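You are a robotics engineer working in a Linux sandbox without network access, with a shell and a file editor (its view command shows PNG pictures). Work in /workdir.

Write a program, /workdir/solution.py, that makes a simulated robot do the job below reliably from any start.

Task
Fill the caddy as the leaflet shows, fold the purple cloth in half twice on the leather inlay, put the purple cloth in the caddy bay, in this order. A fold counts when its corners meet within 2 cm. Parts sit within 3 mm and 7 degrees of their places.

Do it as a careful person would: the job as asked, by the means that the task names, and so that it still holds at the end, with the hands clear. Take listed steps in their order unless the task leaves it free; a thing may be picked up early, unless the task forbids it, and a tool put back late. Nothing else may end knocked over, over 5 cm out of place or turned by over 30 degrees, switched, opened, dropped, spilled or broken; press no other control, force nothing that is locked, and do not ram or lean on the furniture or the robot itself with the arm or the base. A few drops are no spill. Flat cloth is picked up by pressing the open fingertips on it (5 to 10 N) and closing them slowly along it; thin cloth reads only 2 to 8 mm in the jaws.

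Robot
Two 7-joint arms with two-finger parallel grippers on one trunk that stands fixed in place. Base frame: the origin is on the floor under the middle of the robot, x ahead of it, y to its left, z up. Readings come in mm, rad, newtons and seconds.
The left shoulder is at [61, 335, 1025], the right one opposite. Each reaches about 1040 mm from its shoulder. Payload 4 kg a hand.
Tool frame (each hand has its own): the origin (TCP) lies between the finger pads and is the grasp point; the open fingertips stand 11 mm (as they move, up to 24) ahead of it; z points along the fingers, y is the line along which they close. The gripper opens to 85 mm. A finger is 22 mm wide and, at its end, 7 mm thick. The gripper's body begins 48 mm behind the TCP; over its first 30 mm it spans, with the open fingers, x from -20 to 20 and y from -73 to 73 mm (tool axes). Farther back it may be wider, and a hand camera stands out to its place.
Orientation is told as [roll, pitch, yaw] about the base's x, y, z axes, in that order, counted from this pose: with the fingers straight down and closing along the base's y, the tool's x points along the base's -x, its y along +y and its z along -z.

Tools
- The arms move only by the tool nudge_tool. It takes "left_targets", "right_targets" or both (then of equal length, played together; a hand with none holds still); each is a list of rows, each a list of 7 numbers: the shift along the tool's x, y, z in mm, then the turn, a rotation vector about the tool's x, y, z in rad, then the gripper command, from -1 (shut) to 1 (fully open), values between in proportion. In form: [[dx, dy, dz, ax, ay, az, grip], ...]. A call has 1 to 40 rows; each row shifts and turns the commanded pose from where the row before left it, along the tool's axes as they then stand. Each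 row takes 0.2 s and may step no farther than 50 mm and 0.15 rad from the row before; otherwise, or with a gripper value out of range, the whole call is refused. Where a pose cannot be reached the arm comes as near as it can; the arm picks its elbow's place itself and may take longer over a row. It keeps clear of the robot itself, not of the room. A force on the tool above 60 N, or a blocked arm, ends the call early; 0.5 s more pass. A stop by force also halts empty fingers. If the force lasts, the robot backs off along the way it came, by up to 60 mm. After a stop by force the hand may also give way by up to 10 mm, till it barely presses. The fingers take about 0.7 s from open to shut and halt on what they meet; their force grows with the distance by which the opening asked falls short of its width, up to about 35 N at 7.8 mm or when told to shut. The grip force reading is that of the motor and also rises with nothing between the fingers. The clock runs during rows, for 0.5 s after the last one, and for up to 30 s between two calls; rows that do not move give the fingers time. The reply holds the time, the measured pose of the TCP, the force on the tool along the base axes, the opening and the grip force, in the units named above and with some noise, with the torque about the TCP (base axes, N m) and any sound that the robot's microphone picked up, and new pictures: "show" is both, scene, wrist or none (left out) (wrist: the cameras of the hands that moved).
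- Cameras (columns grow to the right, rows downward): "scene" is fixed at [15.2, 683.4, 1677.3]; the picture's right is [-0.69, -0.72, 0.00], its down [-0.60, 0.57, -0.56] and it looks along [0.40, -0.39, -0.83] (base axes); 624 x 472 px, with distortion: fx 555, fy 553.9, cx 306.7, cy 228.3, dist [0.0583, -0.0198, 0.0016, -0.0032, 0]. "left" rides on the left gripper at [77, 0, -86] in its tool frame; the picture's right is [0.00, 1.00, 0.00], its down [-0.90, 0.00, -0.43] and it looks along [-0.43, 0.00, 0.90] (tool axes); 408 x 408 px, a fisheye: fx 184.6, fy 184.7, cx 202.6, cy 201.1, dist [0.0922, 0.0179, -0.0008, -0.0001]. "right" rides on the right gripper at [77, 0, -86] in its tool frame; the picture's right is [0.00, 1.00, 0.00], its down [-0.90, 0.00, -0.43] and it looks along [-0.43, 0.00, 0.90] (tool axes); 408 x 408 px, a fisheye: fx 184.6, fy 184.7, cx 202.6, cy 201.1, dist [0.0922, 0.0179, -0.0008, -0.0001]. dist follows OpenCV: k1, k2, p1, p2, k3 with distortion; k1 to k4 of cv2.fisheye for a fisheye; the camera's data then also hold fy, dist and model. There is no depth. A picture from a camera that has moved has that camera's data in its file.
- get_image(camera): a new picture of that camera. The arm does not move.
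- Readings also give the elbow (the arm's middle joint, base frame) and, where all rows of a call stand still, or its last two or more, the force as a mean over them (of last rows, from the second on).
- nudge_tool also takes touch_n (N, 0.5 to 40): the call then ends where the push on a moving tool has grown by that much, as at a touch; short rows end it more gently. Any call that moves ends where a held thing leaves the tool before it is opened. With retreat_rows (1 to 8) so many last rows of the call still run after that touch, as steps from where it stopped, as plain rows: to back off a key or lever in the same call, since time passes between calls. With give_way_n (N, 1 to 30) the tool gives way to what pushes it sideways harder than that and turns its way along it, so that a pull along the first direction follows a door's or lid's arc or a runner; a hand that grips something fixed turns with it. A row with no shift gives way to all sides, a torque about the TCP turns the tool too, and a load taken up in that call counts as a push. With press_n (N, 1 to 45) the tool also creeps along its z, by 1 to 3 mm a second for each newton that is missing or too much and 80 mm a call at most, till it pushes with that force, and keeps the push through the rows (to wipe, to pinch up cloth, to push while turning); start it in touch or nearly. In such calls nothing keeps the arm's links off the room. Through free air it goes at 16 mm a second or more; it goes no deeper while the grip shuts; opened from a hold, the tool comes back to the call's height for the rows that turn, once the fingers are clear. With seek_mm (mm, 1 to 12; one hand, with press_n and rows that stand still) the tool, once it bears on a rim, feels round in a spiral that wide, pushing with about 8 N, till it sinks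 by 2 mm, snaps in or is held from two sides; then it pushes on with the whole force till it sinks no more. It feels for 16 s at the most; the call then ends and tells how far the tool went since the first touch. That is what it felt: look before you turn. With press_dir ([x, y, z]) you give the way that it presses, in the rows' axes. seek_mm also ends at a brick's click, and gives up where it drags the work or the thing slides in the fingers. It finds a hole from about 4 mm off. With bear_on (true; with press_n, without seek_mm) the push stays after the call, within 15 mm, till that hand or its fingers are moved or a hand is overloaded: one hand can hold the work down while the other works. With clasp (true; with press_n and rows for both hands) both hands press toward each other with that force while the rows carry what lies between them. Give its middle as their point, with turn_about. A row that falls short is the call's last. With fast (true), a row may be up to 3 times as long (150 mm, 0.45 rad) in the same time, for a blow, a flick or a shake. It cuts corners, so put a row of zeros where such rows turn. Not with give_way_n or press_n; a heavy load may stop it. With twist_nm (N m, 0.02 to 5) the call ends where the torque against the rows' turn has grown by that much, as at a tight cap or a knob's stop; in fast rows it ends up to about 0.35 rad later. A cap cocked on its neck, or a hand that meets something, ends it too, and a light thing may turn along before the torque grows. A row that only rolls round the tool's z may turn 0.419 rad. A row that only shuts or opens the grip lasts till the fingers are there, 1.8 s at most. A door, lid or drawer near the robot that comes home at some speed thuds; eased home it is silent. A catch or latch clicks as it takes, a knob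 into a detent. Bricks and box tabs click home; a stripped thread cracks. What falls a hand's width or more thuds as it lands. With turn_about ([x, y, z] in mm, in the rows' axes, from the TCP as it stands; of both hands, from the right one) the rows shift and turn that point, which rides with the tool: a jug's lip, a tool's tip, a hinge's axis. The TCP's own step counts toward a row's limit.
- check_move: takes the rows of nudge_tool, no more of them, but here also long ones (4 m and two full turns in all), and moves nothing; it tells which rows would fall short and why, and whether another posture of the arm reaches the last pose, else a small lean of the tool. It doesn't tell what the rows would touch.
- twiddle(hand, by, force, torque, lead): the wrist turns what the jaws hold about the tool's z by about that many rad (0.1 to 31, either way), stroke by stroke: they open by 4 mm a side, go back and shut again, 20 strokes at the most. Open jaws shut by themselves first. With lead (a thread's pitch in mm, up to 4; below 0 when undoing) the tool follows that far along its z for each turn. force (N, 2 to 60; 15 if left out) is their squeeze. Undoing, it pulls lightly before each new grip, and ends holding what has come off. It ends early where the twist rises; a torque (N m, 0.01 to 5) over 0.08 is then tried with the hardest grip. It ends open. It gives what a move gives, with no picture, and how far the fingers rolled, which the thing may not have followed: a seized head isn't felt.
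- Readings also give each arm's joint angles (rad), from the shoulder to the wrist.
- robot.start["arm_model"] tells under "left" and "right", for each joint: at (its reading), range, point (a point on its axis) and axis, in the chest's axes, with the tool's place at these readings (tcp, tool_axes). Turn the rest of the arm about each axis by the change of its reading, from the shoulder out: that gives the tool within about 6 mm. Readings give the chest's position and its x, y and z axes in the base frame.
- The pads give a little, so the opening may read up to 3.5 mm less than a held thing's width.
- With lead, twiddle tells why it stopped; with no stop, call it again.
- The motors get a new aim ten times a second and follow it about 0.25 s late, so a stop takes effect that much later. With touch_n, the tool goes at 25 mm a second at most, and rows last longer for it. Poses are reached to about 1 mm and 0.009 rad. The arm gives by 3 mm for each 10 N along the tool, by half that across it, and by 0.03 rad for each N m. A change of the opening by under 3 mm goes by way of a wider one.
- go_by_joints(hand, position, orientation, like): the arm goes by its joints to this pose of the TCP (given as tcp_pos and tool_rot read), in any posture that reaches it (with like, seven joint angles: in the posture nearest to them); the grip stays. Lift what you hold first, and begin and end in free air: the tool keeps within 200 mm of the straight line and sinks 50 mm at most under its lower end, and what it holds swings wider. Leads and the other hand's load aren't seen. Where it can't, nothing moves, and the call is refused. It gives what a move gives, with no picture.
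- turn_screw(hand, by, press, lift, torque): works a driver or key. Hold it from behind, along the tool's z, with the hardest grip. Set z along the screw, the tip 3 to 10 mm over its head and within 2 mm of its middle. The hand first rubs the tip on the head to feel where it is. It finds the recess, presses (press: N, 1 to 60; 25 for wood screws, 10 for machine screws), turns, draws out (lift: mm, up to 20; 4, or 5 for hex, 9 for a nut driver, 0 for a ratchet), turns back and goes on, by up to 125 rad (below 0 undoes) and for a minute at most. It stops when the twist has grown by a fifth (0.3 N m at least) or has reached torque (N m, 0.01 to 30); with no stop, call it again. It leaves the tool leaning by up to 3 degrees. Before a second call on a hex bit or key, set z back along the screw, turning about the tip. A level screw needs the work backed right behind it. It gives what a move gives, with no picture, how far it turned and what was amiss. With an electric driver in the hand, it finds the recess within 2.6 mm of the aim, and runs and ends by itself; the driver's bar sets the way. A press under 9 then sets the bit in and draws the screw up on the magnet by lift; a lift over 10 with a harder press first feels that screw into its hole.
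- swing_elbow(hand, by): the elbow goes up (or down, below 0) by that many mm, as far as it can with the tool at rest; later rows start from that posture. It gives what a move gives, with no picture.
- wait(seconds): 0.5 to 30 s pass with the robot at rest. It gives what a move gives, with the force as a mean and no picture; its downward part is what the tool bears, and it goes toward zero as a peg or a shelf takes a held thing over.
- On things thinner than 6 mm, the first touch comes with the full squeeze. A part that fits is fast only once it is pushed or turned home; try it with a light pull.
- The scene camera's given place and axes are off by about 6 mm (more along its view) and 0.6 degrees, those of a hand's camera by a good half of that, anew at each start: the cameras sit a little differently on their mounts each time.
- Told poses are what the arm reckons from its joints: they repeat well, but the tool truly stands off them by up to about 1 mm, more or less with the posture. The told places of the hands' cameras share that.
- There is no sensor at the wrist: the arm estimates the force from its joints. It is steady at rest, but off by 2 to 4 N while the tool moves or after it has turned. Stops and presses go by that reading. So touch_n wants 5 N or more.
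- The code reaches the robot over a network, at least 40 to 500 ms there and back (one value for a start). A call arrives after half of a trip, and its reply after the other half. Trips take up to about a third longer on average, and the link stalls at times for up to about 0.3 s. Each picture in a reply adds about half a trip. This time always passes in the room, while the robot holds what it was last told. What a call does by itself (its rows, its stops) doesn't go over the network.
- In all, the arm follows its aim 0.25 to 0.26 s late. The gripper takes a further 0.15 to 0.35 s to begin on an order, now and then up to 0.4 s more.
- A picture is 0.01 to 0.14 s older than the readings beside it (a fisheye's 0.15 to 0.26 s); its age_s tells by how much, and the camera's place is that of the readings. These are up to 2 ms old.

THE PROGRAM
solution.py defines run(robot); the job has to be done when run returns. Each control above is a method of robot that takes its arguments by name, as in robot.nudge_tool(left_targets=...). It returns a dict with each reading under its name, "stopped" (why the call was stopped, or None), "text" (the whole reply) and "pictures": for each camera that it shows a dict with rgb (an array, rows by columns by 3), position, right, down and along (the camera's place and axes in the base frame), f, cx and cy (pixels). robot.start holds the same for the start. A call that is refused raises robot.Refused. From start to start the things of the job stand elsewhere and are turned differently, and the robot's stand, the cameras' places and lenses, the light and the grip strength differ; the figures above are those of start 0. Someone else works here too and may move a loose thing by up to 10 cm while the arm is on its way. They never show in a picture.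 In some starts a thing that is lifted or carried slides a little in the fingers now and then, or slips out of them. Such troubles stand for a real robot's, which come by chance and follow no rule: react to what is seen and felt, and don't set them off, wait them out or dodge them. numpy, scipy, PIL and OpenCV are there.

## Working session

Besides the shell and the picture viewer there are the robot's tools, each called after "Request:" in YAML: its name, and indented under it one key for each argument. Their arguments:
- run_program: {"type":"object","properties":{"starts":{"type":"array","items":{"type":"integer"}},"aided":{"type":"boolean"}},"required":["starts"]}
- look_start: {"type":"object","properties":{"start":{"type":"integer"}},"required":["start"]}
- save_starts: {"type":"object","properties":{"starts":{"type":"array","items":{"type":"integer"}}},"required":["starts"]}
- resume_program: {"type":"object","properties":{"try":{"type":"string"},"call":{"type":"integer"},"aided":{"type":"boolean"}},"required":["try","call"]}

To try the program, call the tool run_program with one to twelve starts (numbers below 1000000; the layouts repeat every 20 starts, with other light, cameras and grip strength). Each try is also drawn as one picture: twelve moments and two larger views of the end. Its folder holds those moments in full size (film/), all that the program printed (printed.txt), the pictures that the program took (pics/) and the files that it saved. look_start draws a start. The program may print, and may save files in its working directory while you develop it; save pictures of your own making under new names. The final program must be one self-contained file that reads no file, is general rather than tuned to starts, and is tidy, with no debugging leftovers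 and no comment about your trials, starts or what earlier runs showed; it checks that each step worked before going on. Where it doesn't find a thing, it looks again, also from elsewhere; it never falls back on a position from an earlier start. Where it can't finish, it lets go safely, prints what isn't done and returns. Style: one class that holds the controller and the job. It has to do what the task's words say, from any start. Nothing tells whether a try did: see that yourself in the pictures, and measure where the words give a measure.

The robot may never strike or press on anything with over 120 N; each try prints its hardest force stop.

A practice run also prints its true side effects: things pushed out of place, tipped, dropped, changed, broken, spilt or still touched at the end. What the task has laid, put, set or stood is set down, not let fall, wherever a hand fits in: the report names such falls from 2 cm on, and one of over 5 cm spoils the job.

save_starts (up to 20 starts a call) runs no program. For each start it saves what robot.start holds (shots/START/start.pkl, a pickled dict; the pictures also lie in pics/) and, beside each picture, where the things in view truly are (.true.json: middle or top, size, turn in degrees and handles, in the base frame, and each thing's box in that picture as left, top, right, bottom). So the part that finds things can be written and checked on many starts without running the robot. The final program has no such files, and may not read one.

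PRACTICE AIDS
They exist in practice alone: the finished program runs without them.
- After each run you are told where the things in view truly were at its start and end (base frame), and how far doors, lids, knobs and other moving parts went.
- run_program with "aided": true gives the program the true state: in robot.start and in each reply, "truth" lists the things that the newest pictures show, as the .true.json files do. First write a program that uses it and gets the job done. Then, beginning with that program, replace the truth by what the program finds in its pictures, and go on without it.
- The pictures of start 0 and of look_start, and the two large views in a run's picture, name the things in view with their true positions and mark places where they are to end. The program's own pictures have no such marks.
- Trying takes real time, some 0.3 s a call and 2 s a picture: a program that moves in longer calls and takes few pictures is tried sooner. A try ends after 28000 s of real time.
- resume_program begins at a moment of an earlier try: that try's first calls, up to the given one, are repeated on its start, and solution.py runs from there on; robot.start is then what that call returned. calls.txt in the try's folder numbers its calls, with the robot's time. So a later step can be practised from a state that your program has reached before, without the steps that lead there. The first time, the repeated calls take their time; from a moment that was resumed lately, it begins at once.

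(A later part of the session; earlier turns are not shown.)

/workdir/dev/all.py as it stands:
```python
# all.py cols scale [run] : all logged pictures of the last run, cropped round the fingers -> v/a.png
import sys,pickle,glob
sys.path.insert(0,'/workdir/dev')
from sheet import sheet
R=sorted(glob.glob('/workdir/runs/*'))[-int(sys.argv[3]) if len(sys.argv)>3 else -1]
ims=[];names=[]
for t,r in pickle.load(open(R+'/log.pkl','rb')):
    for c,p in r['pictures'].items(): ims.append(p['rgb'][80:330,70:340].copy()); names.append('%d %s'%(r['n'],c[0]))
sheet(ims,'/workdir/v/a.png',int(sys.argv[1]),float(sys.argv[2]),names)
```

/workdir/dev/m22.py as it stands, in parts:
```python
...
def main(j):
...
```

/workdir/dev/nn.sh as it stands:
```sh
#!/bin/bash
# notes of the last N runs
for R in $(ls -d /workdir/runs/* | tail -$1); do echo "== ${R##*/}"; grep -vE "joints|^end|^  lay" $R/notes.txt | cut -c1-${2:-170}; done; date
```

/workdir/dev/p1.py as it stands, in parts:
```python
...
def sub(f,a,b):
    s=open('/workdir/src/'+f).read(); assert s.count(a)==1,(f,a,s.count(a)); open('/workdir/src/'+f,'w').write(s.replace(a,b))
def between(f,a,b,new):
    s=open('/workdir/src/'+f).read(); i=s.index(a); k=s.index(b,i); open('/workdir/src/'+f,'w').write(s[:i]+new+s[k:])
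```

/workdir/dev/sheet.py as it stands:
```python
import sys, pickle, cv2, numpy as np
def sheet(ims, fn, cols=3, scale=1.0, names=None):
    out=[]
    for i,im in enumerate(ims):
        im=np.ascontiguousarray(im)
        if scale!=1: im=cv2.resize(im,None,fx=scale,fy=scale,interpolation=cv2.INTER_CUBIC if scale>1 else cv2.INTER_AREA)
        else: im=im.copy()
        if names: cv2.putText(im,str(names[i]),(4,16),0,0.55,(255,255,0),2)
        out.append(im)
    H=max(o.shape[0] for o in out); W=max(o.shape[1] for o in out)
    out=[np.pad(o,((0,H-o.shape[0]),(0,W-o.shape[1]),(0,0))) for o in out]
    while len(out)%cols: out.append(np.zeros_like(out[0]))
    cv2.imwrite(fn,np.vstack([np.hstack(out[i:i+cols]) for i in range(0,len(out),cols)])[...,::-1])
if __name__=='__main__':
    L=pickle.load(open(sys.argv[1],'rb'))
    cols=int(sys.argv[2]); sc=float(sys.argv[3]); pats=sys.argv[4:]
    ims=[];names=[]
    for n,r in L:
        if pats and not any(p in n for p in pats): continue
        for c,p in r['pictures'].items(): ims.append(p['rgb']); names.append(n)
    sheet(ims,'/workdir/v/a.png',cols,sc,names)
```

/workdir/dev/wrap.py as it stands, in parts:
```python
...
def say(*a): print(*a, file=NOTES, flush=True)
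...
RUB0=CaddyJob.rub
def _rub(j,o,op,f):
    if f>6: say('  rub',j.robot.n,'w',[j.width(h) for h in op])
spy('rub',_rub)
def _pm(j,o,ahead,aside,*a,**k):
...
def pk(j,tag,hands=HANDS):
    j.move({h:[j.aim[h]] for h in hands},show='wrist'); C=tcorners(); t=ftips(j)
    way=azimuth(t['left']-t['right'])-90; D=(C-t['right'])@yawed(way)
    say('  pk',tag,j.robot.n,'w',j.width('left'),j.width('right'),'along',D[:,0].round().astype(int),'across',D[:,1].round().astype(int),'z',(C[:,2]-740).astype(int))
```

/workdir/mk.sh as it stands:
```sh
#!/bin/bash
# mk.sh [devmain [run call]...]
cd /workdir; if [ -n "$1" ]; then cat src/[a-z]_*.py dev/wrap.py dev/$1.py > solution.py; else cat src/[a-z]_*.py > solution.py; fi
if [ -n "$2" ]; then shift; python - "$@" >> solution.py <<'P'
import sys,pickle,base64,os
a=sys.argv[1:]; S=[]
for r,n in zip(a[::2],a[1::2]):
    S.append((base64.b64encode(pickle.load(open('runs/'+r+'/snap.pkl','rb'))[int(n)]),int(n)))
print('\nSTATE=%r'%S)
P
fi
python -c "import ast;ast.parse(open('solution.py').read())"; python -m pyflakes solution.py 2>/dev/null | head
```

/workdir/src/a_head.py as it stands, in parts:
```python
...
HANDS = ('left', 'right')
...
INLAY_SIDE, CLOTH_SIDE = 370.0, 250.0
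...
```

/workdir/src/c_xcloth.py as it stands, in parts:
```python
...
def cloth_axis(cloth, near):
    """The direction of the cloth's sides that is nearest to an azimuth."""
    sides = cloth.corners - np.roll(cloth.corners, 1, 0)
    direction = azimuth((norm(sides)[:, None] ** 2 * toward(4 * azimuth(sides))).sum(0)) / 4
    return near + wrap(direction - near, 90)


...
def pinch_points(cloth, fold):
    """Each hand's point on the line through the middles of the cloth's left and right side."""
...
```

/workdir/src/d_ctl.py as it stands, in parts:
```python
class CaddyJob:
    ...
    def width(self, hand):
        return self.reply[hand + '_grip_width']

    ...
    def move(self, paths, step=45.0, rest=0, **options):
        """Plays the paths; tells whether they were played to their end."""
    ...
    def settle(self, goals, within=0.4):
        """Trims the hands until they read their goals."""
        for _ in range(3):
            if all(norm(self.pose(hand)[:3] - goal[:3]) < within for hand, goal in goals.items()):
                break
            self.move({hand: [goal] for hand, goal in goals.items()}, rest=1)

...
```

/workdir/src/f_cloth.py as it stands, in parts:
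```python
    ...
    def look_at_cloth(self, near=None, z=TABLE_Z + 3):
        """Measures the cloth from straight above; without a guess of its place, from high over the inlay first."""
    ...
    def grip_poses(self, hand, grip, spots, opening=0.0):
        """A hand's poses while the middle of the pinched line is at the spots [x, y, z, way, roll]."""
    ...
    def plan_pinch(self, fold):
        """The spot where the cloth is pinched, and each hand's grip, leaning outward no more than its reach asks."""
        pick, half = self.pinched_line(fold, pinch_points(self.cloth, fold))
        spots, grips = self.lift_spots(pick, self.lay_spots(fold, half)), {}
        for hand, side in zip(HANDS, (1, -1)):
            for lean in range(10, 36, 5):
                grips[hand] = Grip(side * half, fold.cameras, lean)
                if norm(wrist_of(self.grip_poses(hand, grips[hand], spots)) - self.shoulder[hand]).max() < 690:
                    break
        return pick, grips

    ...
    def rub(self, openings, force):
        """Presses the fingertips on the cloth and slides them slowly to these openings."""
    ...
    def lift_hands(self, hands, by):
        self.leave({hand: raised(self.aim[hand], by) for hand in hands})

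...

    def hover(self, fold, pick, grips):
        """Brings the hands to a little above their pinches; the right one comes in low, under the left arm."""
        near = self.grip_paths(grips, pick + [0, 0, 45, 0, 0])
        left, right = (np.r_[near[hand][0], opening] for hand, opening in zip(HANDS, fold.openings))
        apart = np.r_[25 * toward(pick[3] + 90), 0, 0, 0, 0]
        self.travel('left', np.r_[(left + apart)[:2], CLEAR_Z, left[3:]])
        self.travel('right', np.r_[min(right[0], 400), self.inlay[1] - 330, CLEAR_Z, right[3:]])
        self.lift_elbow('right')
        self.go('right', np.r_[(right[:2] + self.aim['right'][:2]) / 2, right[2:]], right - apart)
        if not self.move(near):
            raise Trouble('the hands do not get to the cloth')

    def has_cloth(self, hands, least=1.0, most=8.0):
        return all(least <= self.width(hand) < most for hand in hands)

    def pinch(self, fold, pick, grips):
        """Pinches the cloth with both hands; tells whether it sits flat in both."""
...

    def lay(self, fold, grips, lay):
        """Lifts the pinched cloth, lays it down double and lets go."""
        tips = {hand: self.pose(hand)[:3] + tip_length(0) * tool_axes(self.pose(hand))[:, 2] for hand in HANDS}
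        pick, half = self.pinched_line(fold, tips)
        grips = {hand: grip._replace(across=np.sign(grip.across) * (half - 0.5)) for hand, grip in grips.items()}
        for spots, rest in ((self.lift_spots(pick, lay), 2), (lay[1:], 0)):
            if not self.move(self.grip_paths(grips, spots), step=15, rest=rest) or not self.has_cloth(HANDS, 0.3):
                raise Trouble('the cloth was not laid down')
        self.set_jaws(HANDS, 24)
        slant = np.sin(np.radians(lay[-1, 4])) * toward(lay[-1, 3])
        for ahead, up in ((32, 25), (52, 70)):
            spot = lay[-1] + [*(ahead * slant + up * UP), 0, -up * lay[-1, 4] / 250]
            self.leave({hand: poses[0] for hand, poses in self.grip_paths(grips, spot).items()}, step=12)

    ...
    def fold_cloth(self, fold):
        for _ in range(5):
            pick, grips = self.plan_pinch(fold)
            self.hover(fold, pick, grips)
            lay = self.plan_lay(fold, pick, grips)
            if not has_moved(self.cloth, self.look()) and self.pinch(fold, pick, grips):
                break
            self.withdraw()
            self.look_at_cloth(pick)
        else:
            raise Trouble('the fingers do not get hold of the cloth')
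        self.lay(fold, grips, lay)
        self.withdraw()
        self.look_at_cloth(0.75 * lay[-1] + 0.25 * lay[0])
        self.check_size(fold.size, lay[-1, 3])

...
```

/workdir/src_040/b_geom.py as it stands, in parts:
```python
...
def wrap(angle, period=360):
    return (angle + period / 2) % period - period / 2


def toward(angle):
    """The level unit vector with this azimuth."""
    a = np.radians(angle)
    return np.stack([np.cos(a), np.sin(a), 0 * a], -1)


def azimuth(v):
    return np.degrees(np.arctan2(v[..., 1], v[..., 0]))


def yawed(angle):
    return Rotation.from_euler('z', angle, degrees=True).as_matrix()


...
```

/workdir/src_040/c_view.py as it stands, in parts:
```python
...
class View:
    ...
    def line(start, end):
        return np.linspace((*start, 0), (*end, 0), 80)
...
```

Request:
resume_program:
  try: "040_start153"
  call: 184
  aided: true

```text
start 153: the program ran to its end; ended at 431 s after 24 calls; force stops 0; side effects: none; picture: runs/076_start153/film.png
truly, at the start (base frame, mm): silver dip jar middle [680.0, -125.0, 769.0], turned -64.0 degrees; polish bottle middle [631.0, 55.0, 781.0], turned 125.0 degrees; rinse bottle middle [483.0, -107.0, 781.0], turned -26.0 degrees; rouge stick middle [540.0, 14.0, 770.0], turned -177.0 degrees; swab tube middle [478.0, -269.0, 772.0], turned -116.0 degrees; wax stick middle [524.0, -43.0, 770.0], turned -87.0 degrees; dusting brush middle [588.0, -163.0, 780.0], turned 57.0 degrees; purple cloth middle [572.0, 129.0, 740.0], its own corners [[444.0, 259.0, 741.0], [439.0, 10.0, 741.0], [692.0, 3.0, 741.0], [696.0, 252.0, 742.0]], 100% lying open; leather inlay top [570.0, 130.0, 740.0], turned -90.0 degrees; caddy bay top [508.0, 420.0, 745.0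], turned -90.0 degrees; caddy middle [565.0, 420.0, 754.0], turned -90.0 degrees; grey goods tray middle [565.0, -145.0, 745.0], turned -90.0 degrees; silver care set leaflet middle [897.0, 182.0, 873.0], turned -75.0 degrees
truly, at the end (base frame, mm): silver dip jar middle [689.0, 481.0, 770.0], turned -29.0 degrees; polish bottle middle [692.0, 417.0, 785.0], turned 68.0 degrees; rinse bottle middle [691.0, 358.0, 782.0], turned -37.0 degrees; rouge stick middle [630.0, 486.0, 774.0], turned 127.0 degrees; swab tube middle [631.0, 439.0, 777.0], turned -141.0 degrees; wax stick middle [631.0, 393.0, 775.0], turned -56.0 degrees; dusting brush middle [630.0, 350.0, 781.0], turned 26.0 degrees; purple cloth middle [493.0, 155.0, 748.0], its own corners [[444.0, 229.0, 741.0], [529.0, 140.0, 740.0], [519.0, 164.0, 741.0], [473.0, 239.0, 741.0]], 28% lying open; leather inlay top [570.0, 130.0, 740.0], turned -90.0 degrees; caddy bay top [508.0, 420.0, 745.0], turned -90.0 degrees; caddy middle [565.0, 420.0, 754.0], turned -90.0 degrees; grey goods tray middle [565.0, -145.0, 745.0], turned -90.0 degrees
```

Request:
resume_program:
  try: "040_start152"
  call: 192
  aided: true

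```text
start 152: the program ran to its end; ended at 481 s after 26 calls; force stops 0; side effects: none; picture: runs/077_start152/film.png
truly, at the start (base frame, mm): silver dip jar middle [344.0, 19.0, 766.0], turned -78.0 degrees; polish bottle middle [434.0, -270.0, 780.0], turned -139.0 degrees; rinse bottle middle [335.0, -274.0, 777.0], turned 49.0 degrees; rouge stick middle [345.0, -133.0, 773.0], turned -102.0 degrees; swab tube middle [592.0, -123.0, 772.0], turned 78.0 degrees; wax stick middle [577.0, 53.0, 770.0], turned -25.0 degrees; dusting brush middle [447.0, -137.0, 780.0], turned 149.0 degrees; purple cloth middle [434.0, 98.0, 740.0], its own corners [[315.0, 236.0, 741.0], [295.0, -12.0, 741.0], [546.0, -36.0, 741.0], [566.0, 213.0, 742.0]], 100% lying open; leather inlay top [420.0, 130.0, 740.0], turned -90.0 degrees; caddy bay top [358.0, 420.0, 745.0], turned -90.0 degrees; grey goods tray middle [415.0, -145.0, 745.0], turned -90.0 degrees; caddy middle [415.0, 420.0, 754.0], turned -90.0 degrees; silver care set leaflet middle [738.0, 167.0, 873.0], turned -96.0 degrees
truly, at the end (base frame, mm): silver dip jar middle [539.0, 480.0, 770.0], turned -73.0 degrees; polish bottle middle [541.0, 417.0, 785.0], turned -177.0 degrees; rinse bottle middle [540.0, 357.0, 782.0], turned 27.0 degrees; rouge stick middle [482.0, 487.0, 774.0], turned -84.0 degrees; swab tube middle [480.0, 439.0, 777.0], turned 27.0 degrees; wax stick middle [481.0, 393.0, 775.0], turned -4.0 degrees; dusting brush middle [480.0, 352.0, 781.0], turned -144.0 degrees; purple cloth middle [440.0, 148.0, 746.0], its own corners [[374.0, 210.0, 741.0], [393.0, 208.0, 741.0], [408.0, 218.0, 741.0], [394.0, 219.0, 741.0]], 28% lying open; leather inlay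 top [420.0, 130.0, 740.0], turned -90.0 degrees; caddy bay top [358.0, 420.0, 745.0], turned -90.0 degrees; caddy middle [415.0, 420.0, 754.0], turned -90.0 degrees; grey goods tray middle [415.0, -145.0, 745.0], turned -90.0 degrees; silver care set leaflet middle [738.0, 167.0, 873.0], turned -96.0 degrees
```

Request:
resume_program:
  try: "040_start159"
  call: 200
  aided: true

```text
start 159: the program ran to its end; ended at 464 s after 26 calls; force stops 0; side effects: none; picture: runs/078_start159/film.png
truly, at the start (base frame, mm): silver dip jar middle [360.0, -97.0, 769.0], turned -25.0 degrees; polish bottle middle [574.0, -7.0, 780.0], turned -80.0 degrees; rinse bottle middle [409.0, 58.0, 778.0], turned 100.0 degrees; rouge stick middle [506.0, 36.0, 770.0], turned 169.0 degrees; swab tube middle [417.0, -243.0, 772.0], turned -116.0 degrees; wax stick middle [484.0, -121.0, 774.0], turned 159.0 degrees; dusting brush middle [380.0, -19.0, 776.0], turned 82.0 degrees; purple cloth middle [427.0, 141.0, 740.0], its own corners [[263.0, 223.0, 741.0], [341.0, -14.0, 741.0], [581.0, 62.0, 741.0], [504.0, 298.0, 742.0]], 100% lying open; leather inlay top [420.0, 180.0, 740.0], turned -90.0 degrees; caddy bay top [359.0, 470.0, 745.0], turned -90.0 degrees; grey goods tray middle [415.0, -95.0, 745.0], turned -90.0 degrees; caddy middle [415.0, 470.0, 754.0], turned -90.0 degrees; silver care set leaflet middle [732.0, 180.0, 873.0], turned -85.0 degrees
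truly, at the end (base frame, mm): polish bottle middle [541.0, 467.0, 785.0], turned -136.0 degrees; rinse bottle middle [541.0, 408.0, 782.0], turned 103.0 degrees; rouge stick middle [481.0, 537.0, 774.0], turned 168.0 degrees; swab tube middle [481.0, 488.0, 777.0], turned -142.0 degrees; wax stick middle [481.0, 443.0, 775.0], turned 179.0 degrees; dusting brush middle [482.0, 400.0, 781.0], turned 154.0 degrees; purple cloth middle [440.0, 154.0, 746.0], its own corners [[382.0, 218.0, 743.0], [373.0, 200.0, 741.0], [397.0, 221.0, 741.0], [388.0, 216.0, 741.0]], 28% lying open; leather inlay top [420.0, 180.0, 740.0], turned -90.0 degrees; caddy bay top [359.0, 470.0, 745.0], turned -90.0 degrees; grey goods tray middle [415.0, -95.0, 745.0], turned -90.0 degrees; caddy middle [415.0, 470.0, 754.0], turned -90.0 degrees; silver care set leaflet middle [732.0, 180.0, 873.0], turned -85.0 degrees
```

```bash
cd /workdir && dev/nn.sh 3
```

```text
== 076_start153
   start 190 w 43.9 43.9 c0321 along [-127 -125  124  122] across [0 9 5 2] z [2 1 1 1] spread 251
   pinch 196 w 2.9 0.0 c0321 along [-104 -112  104   93] across [-2 14  5 -6] z [2 1 1 1] spread 216
   STOP 197 403.9 nudge_tool stopped in row 4 (right hand): the held thing left the tool; the commanded pose is now the measured one [580.8, 149.4, 776.5]
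   hang 198 w 2.3 0.0 c0321 along [-116 -124  107   97] across [ 6 24  9 -3] z [1 1 1 1] spread 231
   laid 200 w 2.3 0.0 c0321 along [-120 -134  -63  -39] across [ 23  51 102 114] z [0 0 0 0] spread 122
cloth 208 size [130 143] SPREAD 123 (c3 c0 c1 c2) along [-40 -23  42  21] across [-29 -55  50  34] z [1 1 0 1]
== 077_start152
   start 199 w 44.3 44.3 c0321 along [-126 -124  125  124] across [-3  5  6  3] z [2 1 1 1] spread 251
   pinch 205 w 4.3 4.3 c0321 along [-100 -105  108  107] across [-8  6  6  2] z [2 1 1 1] spread 213
   hang 207 w 2.5 3.6 c0321 along [-15  -7   1  17] across [-4  6 16  5] z [35 23 22 31] spread 34
   laid 209 w 2.5 3.2 c0321 along [ -96 -108 -109  -97] across [-9  9 23  9] z [1 1 1 1] spread 34
cloth 218 size [142 133] SPREAD 35 (c3 c0 c1 c2) along [-5  5  6 -6] across [  1 -18   1  15] z [1 1 1 1]
== 078_start159
   start 207 w 44.1 44.1 c0321 along [-125 -120  129  124] across [-4  3 17  2] z [2 1 1 1] spread 255
   pinch 213 w 2.1 2.1 c0321 along [-106 -104  109  103] across [-7  2  9 -4] z [2 1 1 1] spread 215
   hang 215 w 2.1 2.1 c0321 along [-24 -19   4   4] across [-2  0 19  2] z [30 29 22 34] spread 36
   laid 217 w 2.1 2.1 c0321 along [-106 -106 -112  -88] across [  1   3  10 -10] z [3 1 1 1] spread 32
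cloth 226 size [133 133] SPREAD 32 (c3 c0 c1 c2) along [-2 -4 14 -8] across [  3  -3 -11  12] z [1 3 1 1]
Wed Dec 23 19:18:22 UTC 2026
```

```bash
cd /workdir && grep -n "def pinch_points" -A16 src_040/c_xcloth.py; grep -n "^Fold\|^FOLDS" -A8 src_040/a_head.py | head -30; grep -h "strip" runs/040*/notes.txt runs/04[1-9]*/notes.txt | cut -c1-120 | head -30; cat dev/m0.py dev/m3.py; cat dev/m13.py
```

```text
33:def pinch_points(cloth, fold):
34-    """Each hand's point on the line that halves the cloth's open sides at a right angle."""
35-    corners = cloth.corners[(cloth.corners @ toward(cloth_axis(cloth, fold.start[2]) + 90)).argsort()[::-1]]
36-    sides = np.array([pair[(pair @ toward(fold.start[2])).argsort()] for pair in (corners[:2], corners[2:])])
37-    back, front = np.average(sides, 0, fold.open_sides)
38-    axes = yawed(azimuth(front - back))
39-    middle = (front + back) / 2 + fold.shift * axes[:, 0]
40-    border = (cloth.border - middle) @ axes
41-    across = border[abs(border[:, 0]) < 22, 1]
42-    return {hand: middle + (across[side * across > side * across.mean()].mean() - side * inset) * axes[:, 1]
43-            for hand, side, inset in zip(HANDS, (1, -1), fold.insets)}
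44-
45-
46-def has_moved(cloth, view):
47-    """Whether the picture shows purple outside the outline."""
48-    outside = cloth.border + 12 * unit(cloth.border - cloth.corners.mean(0))
49-    return np.mean(seen_at([view], 'purple', outside) > 0.5) > 0.1
72:Fold = namedtuple('Fold', 'start cameras open_sides insets openings shift size path')
73:FOLDS = (
74-    Fold((340, 200, 0), -1, (1, 1), (9, 9), (44, 44), -2.5, (CLOTH_SIDE / 2, CLOTH_SIDE),
75-         ((0, 125, 0), (0, 122, 0), (10, 115, 0), (60, 92, 0), (100, 65, 0), (135, 32, 0), (160, 12, 0), (170, 5, 0))),
76-    Fold((445, 290, -95), 1, (0, 1), (24, 11), (60, 52), 0, (CLOTH_SIDE / 2, CLOTH_SIDE / 2),
77-         ((0, 135, 15), (0, 122, 15), (20, 108, 20), (70, 90, 35), (115, 63, 50), (145, 32, 50), (170, 13, 50),
78-          (185, 5, 50))),
79-)
80-Grip = namedtuple('Grip', 'across camera lean')  # a hand's place on the middle line, and how it stands there
81-Sighting = namedtuple('Sighting', 'foot axis score contrast')
cloth 201 size [134 253] strip top-bottom L [-2 -2  2] R [ 3 -1  1] len 249 at [507. 206.]
cloth 214 size [134 253] strip top-bottom L [-2 -2  2] R [ 3 -1  1] len 249 at [507. 206.]
cloth 227 size [134 253] strip top-bottom L [-2 -2  2] R [ 3 -1  1] len 249 at [507. 206.]
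cloth 240 size [134 253] strip top-bottom L [-2 -2  2] R [ 3 -1  1] len 249 at [507. 206.]
cloth 253 size [134 253] strip top-bottom L [-2 -2  2] R [ 3 -1  1] len 249 at [507. 206.]
cloth 265 size [134 253] strip top-bottom L [-2 -2  2] R [ 3 -1  1] len 249 at [507. 206.]
cloth 200 size [136 265] strip top-bottom L [ 21 -11   1] R [  3 -11   1] len 249 at [502. 214.]
cloth 218 size [134 255] strip top-bottom L [-5 -1  2] R [ 3 -1  1] len 250 at [509. 204.]
cloth 231 size [134 255] strip top-bottom L [-5 -1  2] R [ 3 -1  1] len 250 at [509. 204.]
cloth 244 size [135 256] strip top-bottom L [-5 -1  2] R [ 3 -1  1] len 250 at [509. 204.]
cloth 256 size [134 255] strip top-bottom L [-5 -1  2] R [ 3 -1  1] len 250 at [509. 204.]
cloth 267 size [135 256] strip top-bottom L [-5 -1  2] R [ 3 -1  1] len 250 at [509. 204.]
cloth 278 size [135 256] strip top-bottom L [-5 -1  2] R [ 3 -1  1] len 250 at [509. 204.]
cloth 190 size [135 255] strip top-bottom L [-1 -3  2] R [ 3 -2  1] len 249 at [516. 208.]
cloth 201 size [136 256] strip top-bottom L [-1 -3  2] R [ 3 -2  1] len 249 at [516. 208.]
cloth 212 size [135 255] strip top-bottom L [-1 -3  2] R [ 3 -2  1] len 249 at [516. 208.]
cloth 223 size [136 255] strip top-bottom L [-1 -3  2] R [ 3 -2  1] len 249 at [516. 208.]
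cloth 235 size [136 256] strip top-bottom L [-1 -3  2] R [ 3 -2  1] len 249 at [516. 208.]
cloth 246 size [136 255] strip top-bottom L [-1 -3  2] R [ 3 -2  1] len 249 at [516. 208.]
cloth 195 size [134 259] strip top-bottom L [ 9 -4  2] R [ 3 -3  1] len 248 at [508. 242.]
strip top-bottom L [-2 -2  2] R [ 3 -1  1] len 249 at [507. 206.]
def main(j): j.work()
def main(j):
    j.fold_cloth(FOLDS[1])
    j.stow_cloth()
def look3(j,tag,m,way):
    j.move({'left':[j.aim['left']]},show='wrist'); C=tcorners()[[3,0,1,2]]
    D=(C-np.r_[m[:2],740])@yawed(way)
    say('     ',tag,j.robot.n,'w',j.width('left'),'along',D[:,0].round().astype(int),'across',D[:,1].round().astype(int),'z',D[:,2].astype(int),'spread %.0f'%spread(C))
def main(j):
    h='left'; way=cloth_axis(j.cloth,-95); m=np.r_[j.cloth.corners.mean(0)[:2],TABLE_Z+3]
    def to(p,w,roll=0,head=0,**k): return j.move({h:[np.r_[tips_at(p,[way+head,0,roll],w),w]]},**k)
    def shut(): j.set_jaws([h],0,rest=5)
    def hover(p):
        RUB0(j,{h:22},5); to(p+[0,0,5],22,step=5); shut()
    def roll(p):
        to(p+[0,0,1],16,step=5,rest=3); to(p+[0,0,1],16,35,step=8,rest=1); shut(); to(p+[0,0,1],0,step=8)
    def shift(p):
        RUB0(j,{h:26},5); to(p+[0,0,10],26,step=5); q=p+6*toward(way+90); to(q+[0,0,10],30,rest=2); to(q+[0,0,3],30,rest=1); RUB0(j,{h:0},9)
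    def twist(p):
        to(p+[0,0,1],16,step=5,rest=3); to(p+[0,0,1],16,0,25,step=8,rest=1); shut(); to(p+[0,0,1],0,step=8)
    M=[hover,roll,shift,twist]; k=0
    j.travel(h,np.r_[tips_at(m+[0,0,60],[way,0,0],80),80]); look3(j,'start',m,way)
    for aside in (0,6,-3,3,-6,0,6):
        p=placed(np.r_[m,way],[10,aside,0])
        to(p+[0,0,45],80,rest=2); to(p+[0,0,5],80,step=15,rest=1); RUB0(j,{h:0},9)
        out=['aside %d w %.1f'%(aside,j.width(h))]
        for _ in range(4):
            if j.width(h)<7: break
            M[k%4](p); out.append('%s %.1f'%(M[k%4].__name__,j.width(h))); k+=1
        say(' '.join(out))
        to(p+[0,0,25],0,step=10,rest=1); look3(j,'lift',m,way)
        to(p+[0,0,4],0,step=10); RUB0(j,{h:80},5); j.lift_hands([h],50); look3(j,'after',m,way)
```

```bash
cd /workdir && cat dev/p1.py && python - <<'P'
exec(open('/workdir/dev/p1.py').read())
between('src/a_head.py',"# start: where both arms","CARRY_GRIPS",'''# start: where both arms lay it easily, and what is ahead; the left hand is on the left of that way.
# cameras: 1 for outward. open_sides, insets and leans are the left and the right hand's, at the pinch.
# shift and skew: of the pinched line from the middle line. size: of the folded cloth, along the way and across it.
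Fold = namedtuple('Fold', 'start cameras open_sides insets leans shift skew size path')
FOLDS = (
    Fold((340, 200, 0), -1, (1, 1), (9, 9), (10, 10), -5.5, 0, (CLOTH_SIDE / 2, CLOTH_SIDE),
         ((0, 125, 0), (0, 122, 0), (10, 115, 0), (60, 92, 0), (100, 65, 0), (135, 32, 0), (160, 12, 0), (170, 5, 0))),
    Fold((445, 290, -95), 1, (0, 1), (12, -2.5), (10, 0), 1, -1.3, (CLOTH_SIDE / 2, CLOTH_SIDE / 2),
         ((0, 135, 15), (0, 122, 15), (20, 108, 20), (70, 90, 35), (115, 63, 50), (145, 32, 50), (170, 13, 50),
          (185, 5, 50))),
)
PINCH_OPENING, LEAST_LEAN = 44.0, 10
''')
between('src/c_xcloth.py',"def pinch_points","def has_moved",'''def pinch_points(cloth, fold):
    """Each hand's point on the line that halves the cloth's open sides at a right angle."""
    corners = cloth.corners[(cloth.corners @ toward(cloth_axis(cloth, fold.start[2]) - 90)).argsort()]
    sides = np.array([pair[(pair @ toward(fold.start[2])).argsort()] for pair in (corners[:2], corners[2:])])
    back, front = np.average(sides, 0, fold.open_sides)
    axes = yawed(azimuth(front - back) + fold.skew)
    middle = (front + back) / 2 + fold.shift * axes[:, 0]
    border = (cloth.border - middle) @ axes
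    across = border[abs(border[:, 0]) < PINCH_OPENING / 2, 1]
    return {hand: middle + (across[side * across > side * across.mean()].mean() - side * inset) * axes[:, 1]
            for hand, side, inset in zip(HANDS, (1, -1), fold.insets)}


''')
P
sed -n 1,20p dev/p1.py >/dev/null; grep -n "openings" src/f_cloth.py; grep -n "Fold = " -B4 -A10 src/a_head.py
```

```text
import re
def sub(f,a,b):
    s=open('/workdir/src/'+f).read(); assert s.count(a)==1,(f,a,s.count(a)); open('/workdir/src/'+f,'w').write(s.replace(a,b))
def between(f,a,b,new):
    s=open('/workdir/src/'+f).read(); i=s.index(a); k=s.index(b,i); open('/workdir/src/'+f,'w').write(s[:i]+new+s[k:])
67:    def rub(self, openings, force):
68:        """Presses the fingertips on the cloth and slides them slowly to these openings."""
70:            count = max(1, int(min(abs(self.opening[hand] - last) for hand, last in openings.items()) / 3.7))
73:                     for hand, last in openings.items()}
76:            self.opening.update({hand: self.width(hand) for hand in openings})
97:        left, right = (np.r_[near[hand][0], opening] for hand, opening in zip(HANDS, fold.openings))
111:        openings = dict(zip(HANDS, fold.openings))
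112:        goals = {hand: self.grip_poses(hand, grips[hand], pick, openings[hand])[0] for hand in HANDS}
118:        self.rub({hand: opening + 10 for hand, opening in openings.items()}, 4)
68-# a path of (ahead, up, roll). The roll lets the layers leave the fingers with little bend, so that they end level.
69-# start: where both arms lay it easily, and what is ahead; the left hand is on the left of that way.
70-# cameras: 1 for outward. insets and openings: at the left and the right hand's pinch.
71-# size: of the folded cloth, along the way and across it.
72:Fold = namedtuple('Fold', 'start cameras insets openings size path')
73-FOLDS = (
74-    Fold((340, 200, 0), -1, (9, 9), (44, 44), (CLOTH_SIDE / 2, CLOTH_SIDE),
75-         ((0, 125, 0), (0, 122, 0), (10, 115, 0), (60, 92, 0), (100, 65, 0), (135, 32, 0), (160, 12, 0), (170, 5, 0))),
76-    Fold((445, 290, -95), 1, (18, 11), (52, 52), (CLOTH_SIDE / 2, CLOTH_SIDE / 2),
77-         ((0, 135, 15), (0, 122, 15), (20, 108, 20), (70, 90, 35), (115, 63, 50), (145, 32, 50), (170, 13, 50),
78-          (185, 5, 50))),
79-)
80-CARRY_GRIPS = ((10, 7), (10, 0), (10, -7), (10, 3), (10, -3), (10, 10))
81-Grip = namedtuple('Grip', 'across camera lean')  # a hand's place on the middle line, and how it stands there
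82-Sighting = namedtuple('Sighting', 'foot axis score contrast')Traceback (most recent call last):
  File "<stdin>", line 2, in <module>
  File "<string>", line 5, in between
FileNotFoundError: [Errno 2] No such file or directory: '/workdir/src/src/a_head.py'
```

```bash
cd /workdir && python - <<'P'
exec(open('/workdir/dev/p1.py').read())
between('a_head.py',"# start: where both arms","CARRY_GRIPS",'''# start: where both arms lay it easily, and what is ahead; the left hand is on the left of that way.
# cameras: 1 for outward. open_sides, insets and leans are the left and the right hand's, at the pinch.
# shift and skew: of the pinched line from the middle line. size: of the folded cloth, along the way and across it.
Fold = namedtuple('Fold', 'start cameras open_sides insets leans shift skew size path')
FOLDS = (
    Fold((340, 200, 0), -1, (1, 1), (9, 9), (10, 10), -5.5, 0, (CLOTH_SIDE / 2, CLOTH_SIDE),
         ((0, 125, 0), (0, 122, 0), (10, 115, 0), (60, 92, 0), (100, 65, 0), (135, 32, 0), (160, 12, 0), (170, 5, 0))),
    Fold((445, 290, -95), 1, (0, 1), (12, -2.5), (10, 0), 1, -1.3, (CLOTH_SIDE / 2, CLOTH_SIDE / 2),
         ((0, 135, 15), (0, 122, 15), (20, 108, 20), (70, 90, 35), (115, 63, 50), (145, 32, 50), (170, 13, 50),
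          (185, 5, 50))),
)
PINCH_OPENING, LEAST_LEAN = 44.0, 10
''')
between('c_xcloth.py',"def pinch_points","def has_moved",'''def pinch_points(cloth, fold):
    """Each hand's point on the line that halves the cloth's open sides at a right angle."""
    corners = cloth.corners[(cloth.corners @ toward(cloth_axis(cloth, fold.start[2]) - 90)).argsort()]
    sides = np.array([pair[(pair @ toward(fold.start[2])).argsort()] for pair in (corners[:2], corners[2:])])
    back, front = np.average(sides, 0, fold.open_sides)
    axes = yawed(azimuth(front - back) + fold.skew)
    middle = (front + back) / 2 + fold.shift * axes[:, 0]
    border = (cloth.border - middle) @ axes
    across = border[abs(border[:, 0]) < PINCH_OPENING / 2, 1]
    return {hand: middle + (across[side * across > side * across.mean()].mean() - side * inset) * axes[:, 1]
            for hand, side, inset in zip(HANDS, (1, -1), fold.insets)}


''')
sub('f_cloth.py',"left, right = (np.r_[near[hand][0], opening] for hand, opening in zip(HANDS, fold.openings))","left, right = (np.r_[near[hand][0], PINCH_OPENING] for hand in HANDS)")
sub('f_cloth.py',"def hover(self, fold, pick, grips)","def hover(self, pick, grips)")
sub('f_cloth.py',"self.hover(fold, pick, grips)","self.hover(pick, grips)")
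sub('f_cloth.py',"range(10, 36, 5)","range(LEAST_LEAN, 36, 5)")
between('f_cloth.py',"        openings = dict(zip(HANDS, fold.openings))","    def lay(",'''        grips = {hand: grips[hand]._replace(lean=grips[hand].lean - LEAST_LEAN + lean) for hand, lean in zip(HANDS, fold.leans)}
        goals = {hand: self.grip_poses(hand, grips[hand], pick, PINCH_OPENING)[0] for hand in HANDS}
        self.move({hand: [goal] for hand, goal in goals.items()}, step=15, rest=1)
        self.settle(goals)
        self.rub(dict.fromkeys(HANDS, 0), 9)
        if self.has_cloth(HANDS):
            return True
        self.rub(dict.fromkeys(HANDS, PINCH_OPENING + 10), 4)
        self.lift_hands(HANDS, 50)
        return False

''')
sub('f_cloth.py',"def has_cloth(self, hands, least=1.0, most=8.0)","def has_cloth(self, hands, least=0.7, most=8.0)")
s=open('dev/wrap.py').read()
s=s.replace("""def _rub(j,o,op,f):
    if f>6: say('  rub',j.robot.n,'w',[j.width(h) for h in op])""","""def _rub(j,o,op,f):
    if f>6 and len(op)==2: pk(j,'pinched')
    elif f>6: say('  rub',j.robot.n,'w',[j.width(h) for h in op])""")
open('dev/wrap.py','w').write(s)
open('dev/m24.py','w').write('''def main(j):
    if j.cloth is None: j.look_at_cloth()
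    if j.cloth.area>45000: j.fold_cloth(FOLDS[0])
    j.fold_cloth(FOLDS[1])
''')
P
./mk.sh m24 040_start153 161 046_start203 176; grep -n "cloth" runs/040_start153/notes.txt | head -3
```

```text
19:cloth 165 seen [[690, 5], [693, 250], [446, 257], [443, 11]] area 61556.0 size [258.3 256. ] 
24:cloth 182 seen [[573, 20], [608, 272], [485, 290], [455, 46]] area 30552.0 size [130.7 257.2] 
26:cloth 184 seen [[574, 19], [608, 273], [485, 290], [454, 45]] area 31042.5 size [131.8 259.5] 
```

Request:
resume_program:
  try: "040_start153"
  call: 161
  aided: true

```text
start 153: the program ran to its end; ended at 436 s after 48 calls; force stops 0; side effects: none; picture: runs/079_start153/film.png
truly, at the start (base frame, mm): silver dip jar middle [680.0, -125.0, 769.0], turned -64.0 degrees; polish bottle middle [631.0, 55.0, 781.0], turned 125.0 degrees; rinse bottle middle [483.0, -107.0, 781.0], turned -26.0 degrees; rouge stick middle [540.0, 14.0, 770.0], turned -177.0 degrees; swab tube middle [478.0, -269.0, 772.0], turned -116.0 degrees; wax stick middle [524.0, -43.0, 770.0], turned -87.0 degrees; dusting brush middle [588.0, -163.0, 780.0], turned 57.0 degrees; purple cloth middle [572.0, 129.0, 740.0], its own corners [[444.0, 259.0, 741.0], [439.0, 10.0, 741.0], [692.0, 3.0, 741.0], [696.0, 252.0, 742.0]], 100% lying open; leather inlay top [570.0, 130.0, 740.0], turned -90.0 degrees; caddy bay top [508.0, 420.0, 745.0], turned -90.0 degrees; caddy middle [565.0, 420.0, 754.0], turned -90.0 degrees; grey goods tray middle [565.0, -145.0, 745.0], turned -90.0 degrees; silver care set leaflet middle [897.0, 182.0, 873.0], turned -75.0 degrees
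truly, at the end (base frame, mm): silver dip jar middle [689.0, 481.0, 770.0], turned -29.0 degrees; polish bottle middle [692.0, 417.0, 785.0], turned 68.0 degrees; rinse bottle middle [691.0, 358.0, 782.0], turned -37.0 degrees; rouge stick middle [630.0, 486.0, 774.0], turned 127.0 degrees; swab tube middle [631.0, 439.0, 777.0], turned -141.0 degrees; wax stick middle [631.0, 393.0, 775.0], turned -56.0 degrees; dusting brush middle [630.0, 350.0, 781.0], turned 26.0 degrees; purple cloth middle [482.0, 150.0, 745.0], its own corners [[421.0, 218.0, 742.0], [430.0, 205.0, 741.0], [439.0, 213.0, 741.0], [426.0, 216.0, 741.0]], 28% lying open; leather inlay top [570.0, 130.0, 740.0], turned -90.0 degrees; caddy bay top [508.0, 420.0, 745.0], turned -90.0 degrees; caddy middle [565.0, 420.0, 754.0], turned -90.0 degrees; grey goods tray middle [565.0, -145.0, 745.0], turned -90.0 degrees
```

```bash
cd /workdir && dev/nn.sh 1
```

```text
== 079_start153
cloth 165 size [258 256] flat [567.8 131. ]
  pk pinched 177 w 2.0 2.3 along [-108 -106  112  105] across [245  -5  -6 244] z [1 1 1 2]
cloth 187 size [130 259] strip top-bottom L [ 8 -2 -1] R [ 3 -3  0] len 250 at [418. 173.]
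  pk pinched 199 w 2.0 2.3 along [-107  111  108 -105] across [ 2 14 14 10] z [2 2 1 1]
cloth 209 size [135 135] SPREAD 19 (c3 c0 c1 c2) along [-3 -4  8 -1] across [-3 -8  2 10] z [1 2 1 1]
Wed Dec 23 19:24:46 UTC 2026
```

```bash
cd /workdir && sed -i 's/(10, 10), -5.5, 0,/(10, 10), -11, 0,/; s/(12, -2.5), (10, 0)/(12, 2), (10, 0)/' src/a_head.py && ./mk.sh m24 040_start153 161 046_start203 176
```

```text
(no output)
```

Request:
resume_program:
  try: "040_start153"
  call: 161
  aided: true

```text
start 153: the program ran to its end; ended at 438 s after 48 calls; force stops 0; side effects: none; picture: runs/080_start153/film.png
truly, at the start (base frame, mm): silver dip jar middle [680.0, -125.0, 769.0], turned -64.0 degrees; polish bottle middle [631.0, 55.0, 781.0], turned 125.0 degrees; rinse bottle middle [483.0, -107.0, 781.0], turned -26.0 degrees; rouge stick middle [540.0, 14.0, 770.0], turned -177.0 degrees; swab tube middle [478.0, -269.0, 772.0], turned -116.0 degrees; wax stick middle [524.0, -43.0, 770.0], turned -87.0 degrees; dusting brush middle [588.0, -163.0, 780.0], turned 57.0 degrees; purple cloth middle [572.0, 129.0, 740.0], its own corners [[444.0, 259.0, 741.0], [439.0, 10.0, 741.0], [692.0, 3.0, 741.0], [696.0, 252.0, 742.0]], 100% lying open; leather inlay top [570.0, 130.0, 740.0], turned -90.0 degrees; caddy bay top [508.0, 420.0, 745.0], turned -90.0 degrees; caddy middle [565.0, 420.0, 754.0], turned -90.0 degrees; grey goods tray middle [565.0, -145.0, 745.0], turned -90.0 degrees; silver care set leaflet middle [897.0, 182.0, 873.0], turned -75.0 degrees
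truly, at the end (base frame, mm): silver dip jar middle [689.0, 481.0, 770.0], turned -29.0 degrees; polish bottle middle [692.0, 417.0, 785.0], turned 68.0 degrees; rinse bottle middle [691.0, 358.0, 782.0], turned -37.0 degrees; rouge stick middle [630.0, 486.0, 774.0], turned 127.0 degrees; swab tube middle [631.0, 439.0, 777.0], turned -141.0 degrees; wax stick middle [631.0, 393.0, 775.0], turned -56.0 degrees; dusting brush middle [630.0, 350.0, 781.0], turned 26.0 degrees; purple cloth middle [495.0, 150.0, 745.0], its own corners [[450.0, 214.0, 743.0], [455.0, 199.0, 740.0], [438.0, 217.0, 741.0], [426.0, 216.0, 741.0]], 30% lying open; leather inlay top [570.0, 130.0, 740.0], turned -90.0 degrees; caddy bay top [508.0, 420.0, 745.0], turned -90.0 degrees; caddy middle [565.0, 420.0, 754.0], turned -90.0 degrees; grey goods tray middle [565.0, -145.0, 745.0], turned -90.0 degrees
```

```bash
cd /workdir && dev/nn.sh 1; python dev/all.py 4 1.4
```

```text
== 080_start153
cloth 165 size [258 256] flat [567.8 131. ]
  pk pinched 177 w 2.0 2.0 along [-94 -93 124 121] across [245  -5  -8 242] z [1 1 1 2]
cloth 187 size [148 256] strip top-bottom L [-22   0  -1] R [-31   1  -1] len 249 at [417. 174.]
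  pk pinched 199 w 2.3 4.8 along [-113  111  103 -107] across [33 40  8  6] z [1 2 1 1]
cloth 209 size [146 134] SPREAD 34 (c3 c0 c1 c2) along [-3 -3 11 -5] across [-17   8  14  -5] z [1 3 0 1]
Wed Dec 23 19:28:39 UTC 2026
```

View /workdir/v/a.png

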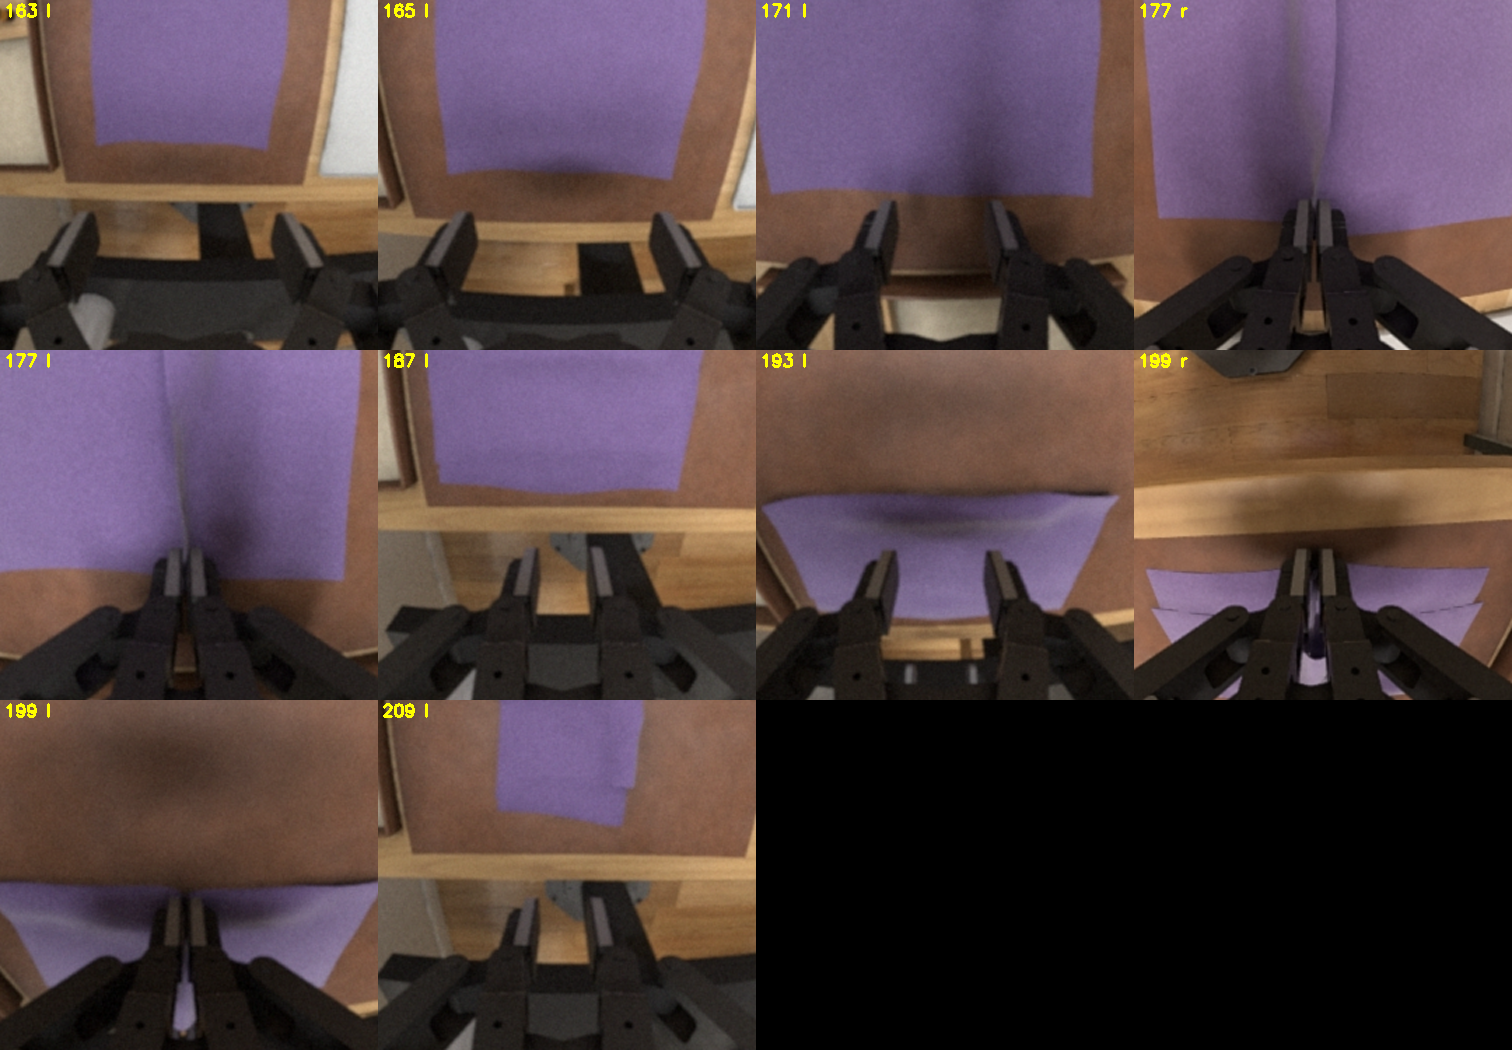

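```bash
cd /workdir && for d in runs/039* runs/040* runs/041* runs/045* runs/046* runs/047*; do echo $d $(stat -c '%w | %y' $d/notes.txt | cut -c12-19,50-58) $(stat -c %y $d/film.png | cut -c12-19) $(tail -1 $d/calls.txt); done; ls runs | tail -60 | tr '\n' ' '
```

```text
runs/039_start147 12:49:1112:53:58. 00:00:00 235 544.1 s nudge_tool
runs/040_start152 12:58:4613:15:33. 00:00:00 279 660.1 s nudge_tool
runs/040_start153 12:58:4213:10:49. 00:00:00 237 536.6 s nudge_tool
runs/040_start155 12:58:5113:16:45. 00:00:00 345 816.3 s nudge_tool
runs/040_start159 12:58:4613:09:32. 00:00:00 236 494.4 s nudge_tool
runs/041_start153 13:20:5113:39:49. 00:00:00 273 622.7 s nudge_tool
runs/045_start153 14:34:2014:41:03. 00:00:00 201 412.6 s nudge_tool
runs/046_start201 15:06:0015:19:58. 00:00:00 266 552.1 s nudge_tool
runs/046_start202 15:05:5515:17:04. 00:00:00 189 426.4 s nudge_tool
runs/046_start203 15:06:0215:19:29. 00:00:00 223 456.4 s nudge_tool
runs/046_start204 15:06:0015:22:21. 00:00:00 279 674.3 s nudge_tool
runs/046_start205 15:06:0215:19:43. 00:00:00 247 540.5 s nudge_tool
runs/046_start206 15:05:5715:27:35. 00:00:00 249 566.3 s nudge_tool
runs/047_start203 15:31:1315:36:51. 00:00:00 199 385.1 s nudge_tool
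033_start135 033_start138 033_start139 033_start140 033_start147 034_start147 035_start147 036_start147 037_start147 038_start147 039_start147 040_start152 040_start153 040_start155 040_start159 041_start153 042_start153 043_start153 044_start153 045_start153 046_start201 046_start202 046_start203 046_start204 046_start205 046_start206 047_start203 048_start203 049_start201 050_start205 051_start204 052_start153 053_start153 054_start153 055_start153 056_start153 057_start153 058_start153 059_start153 060_start159 061_start159 062_start159 063_start159 064_start159 065_start159 066_start153 067_start152 068_start152 069_start159 070_start153 071_start153 072_start153 073_start153 074_start152 075_start159 076_start153 077_start152 078_start159 079_start153 080_start153 
```

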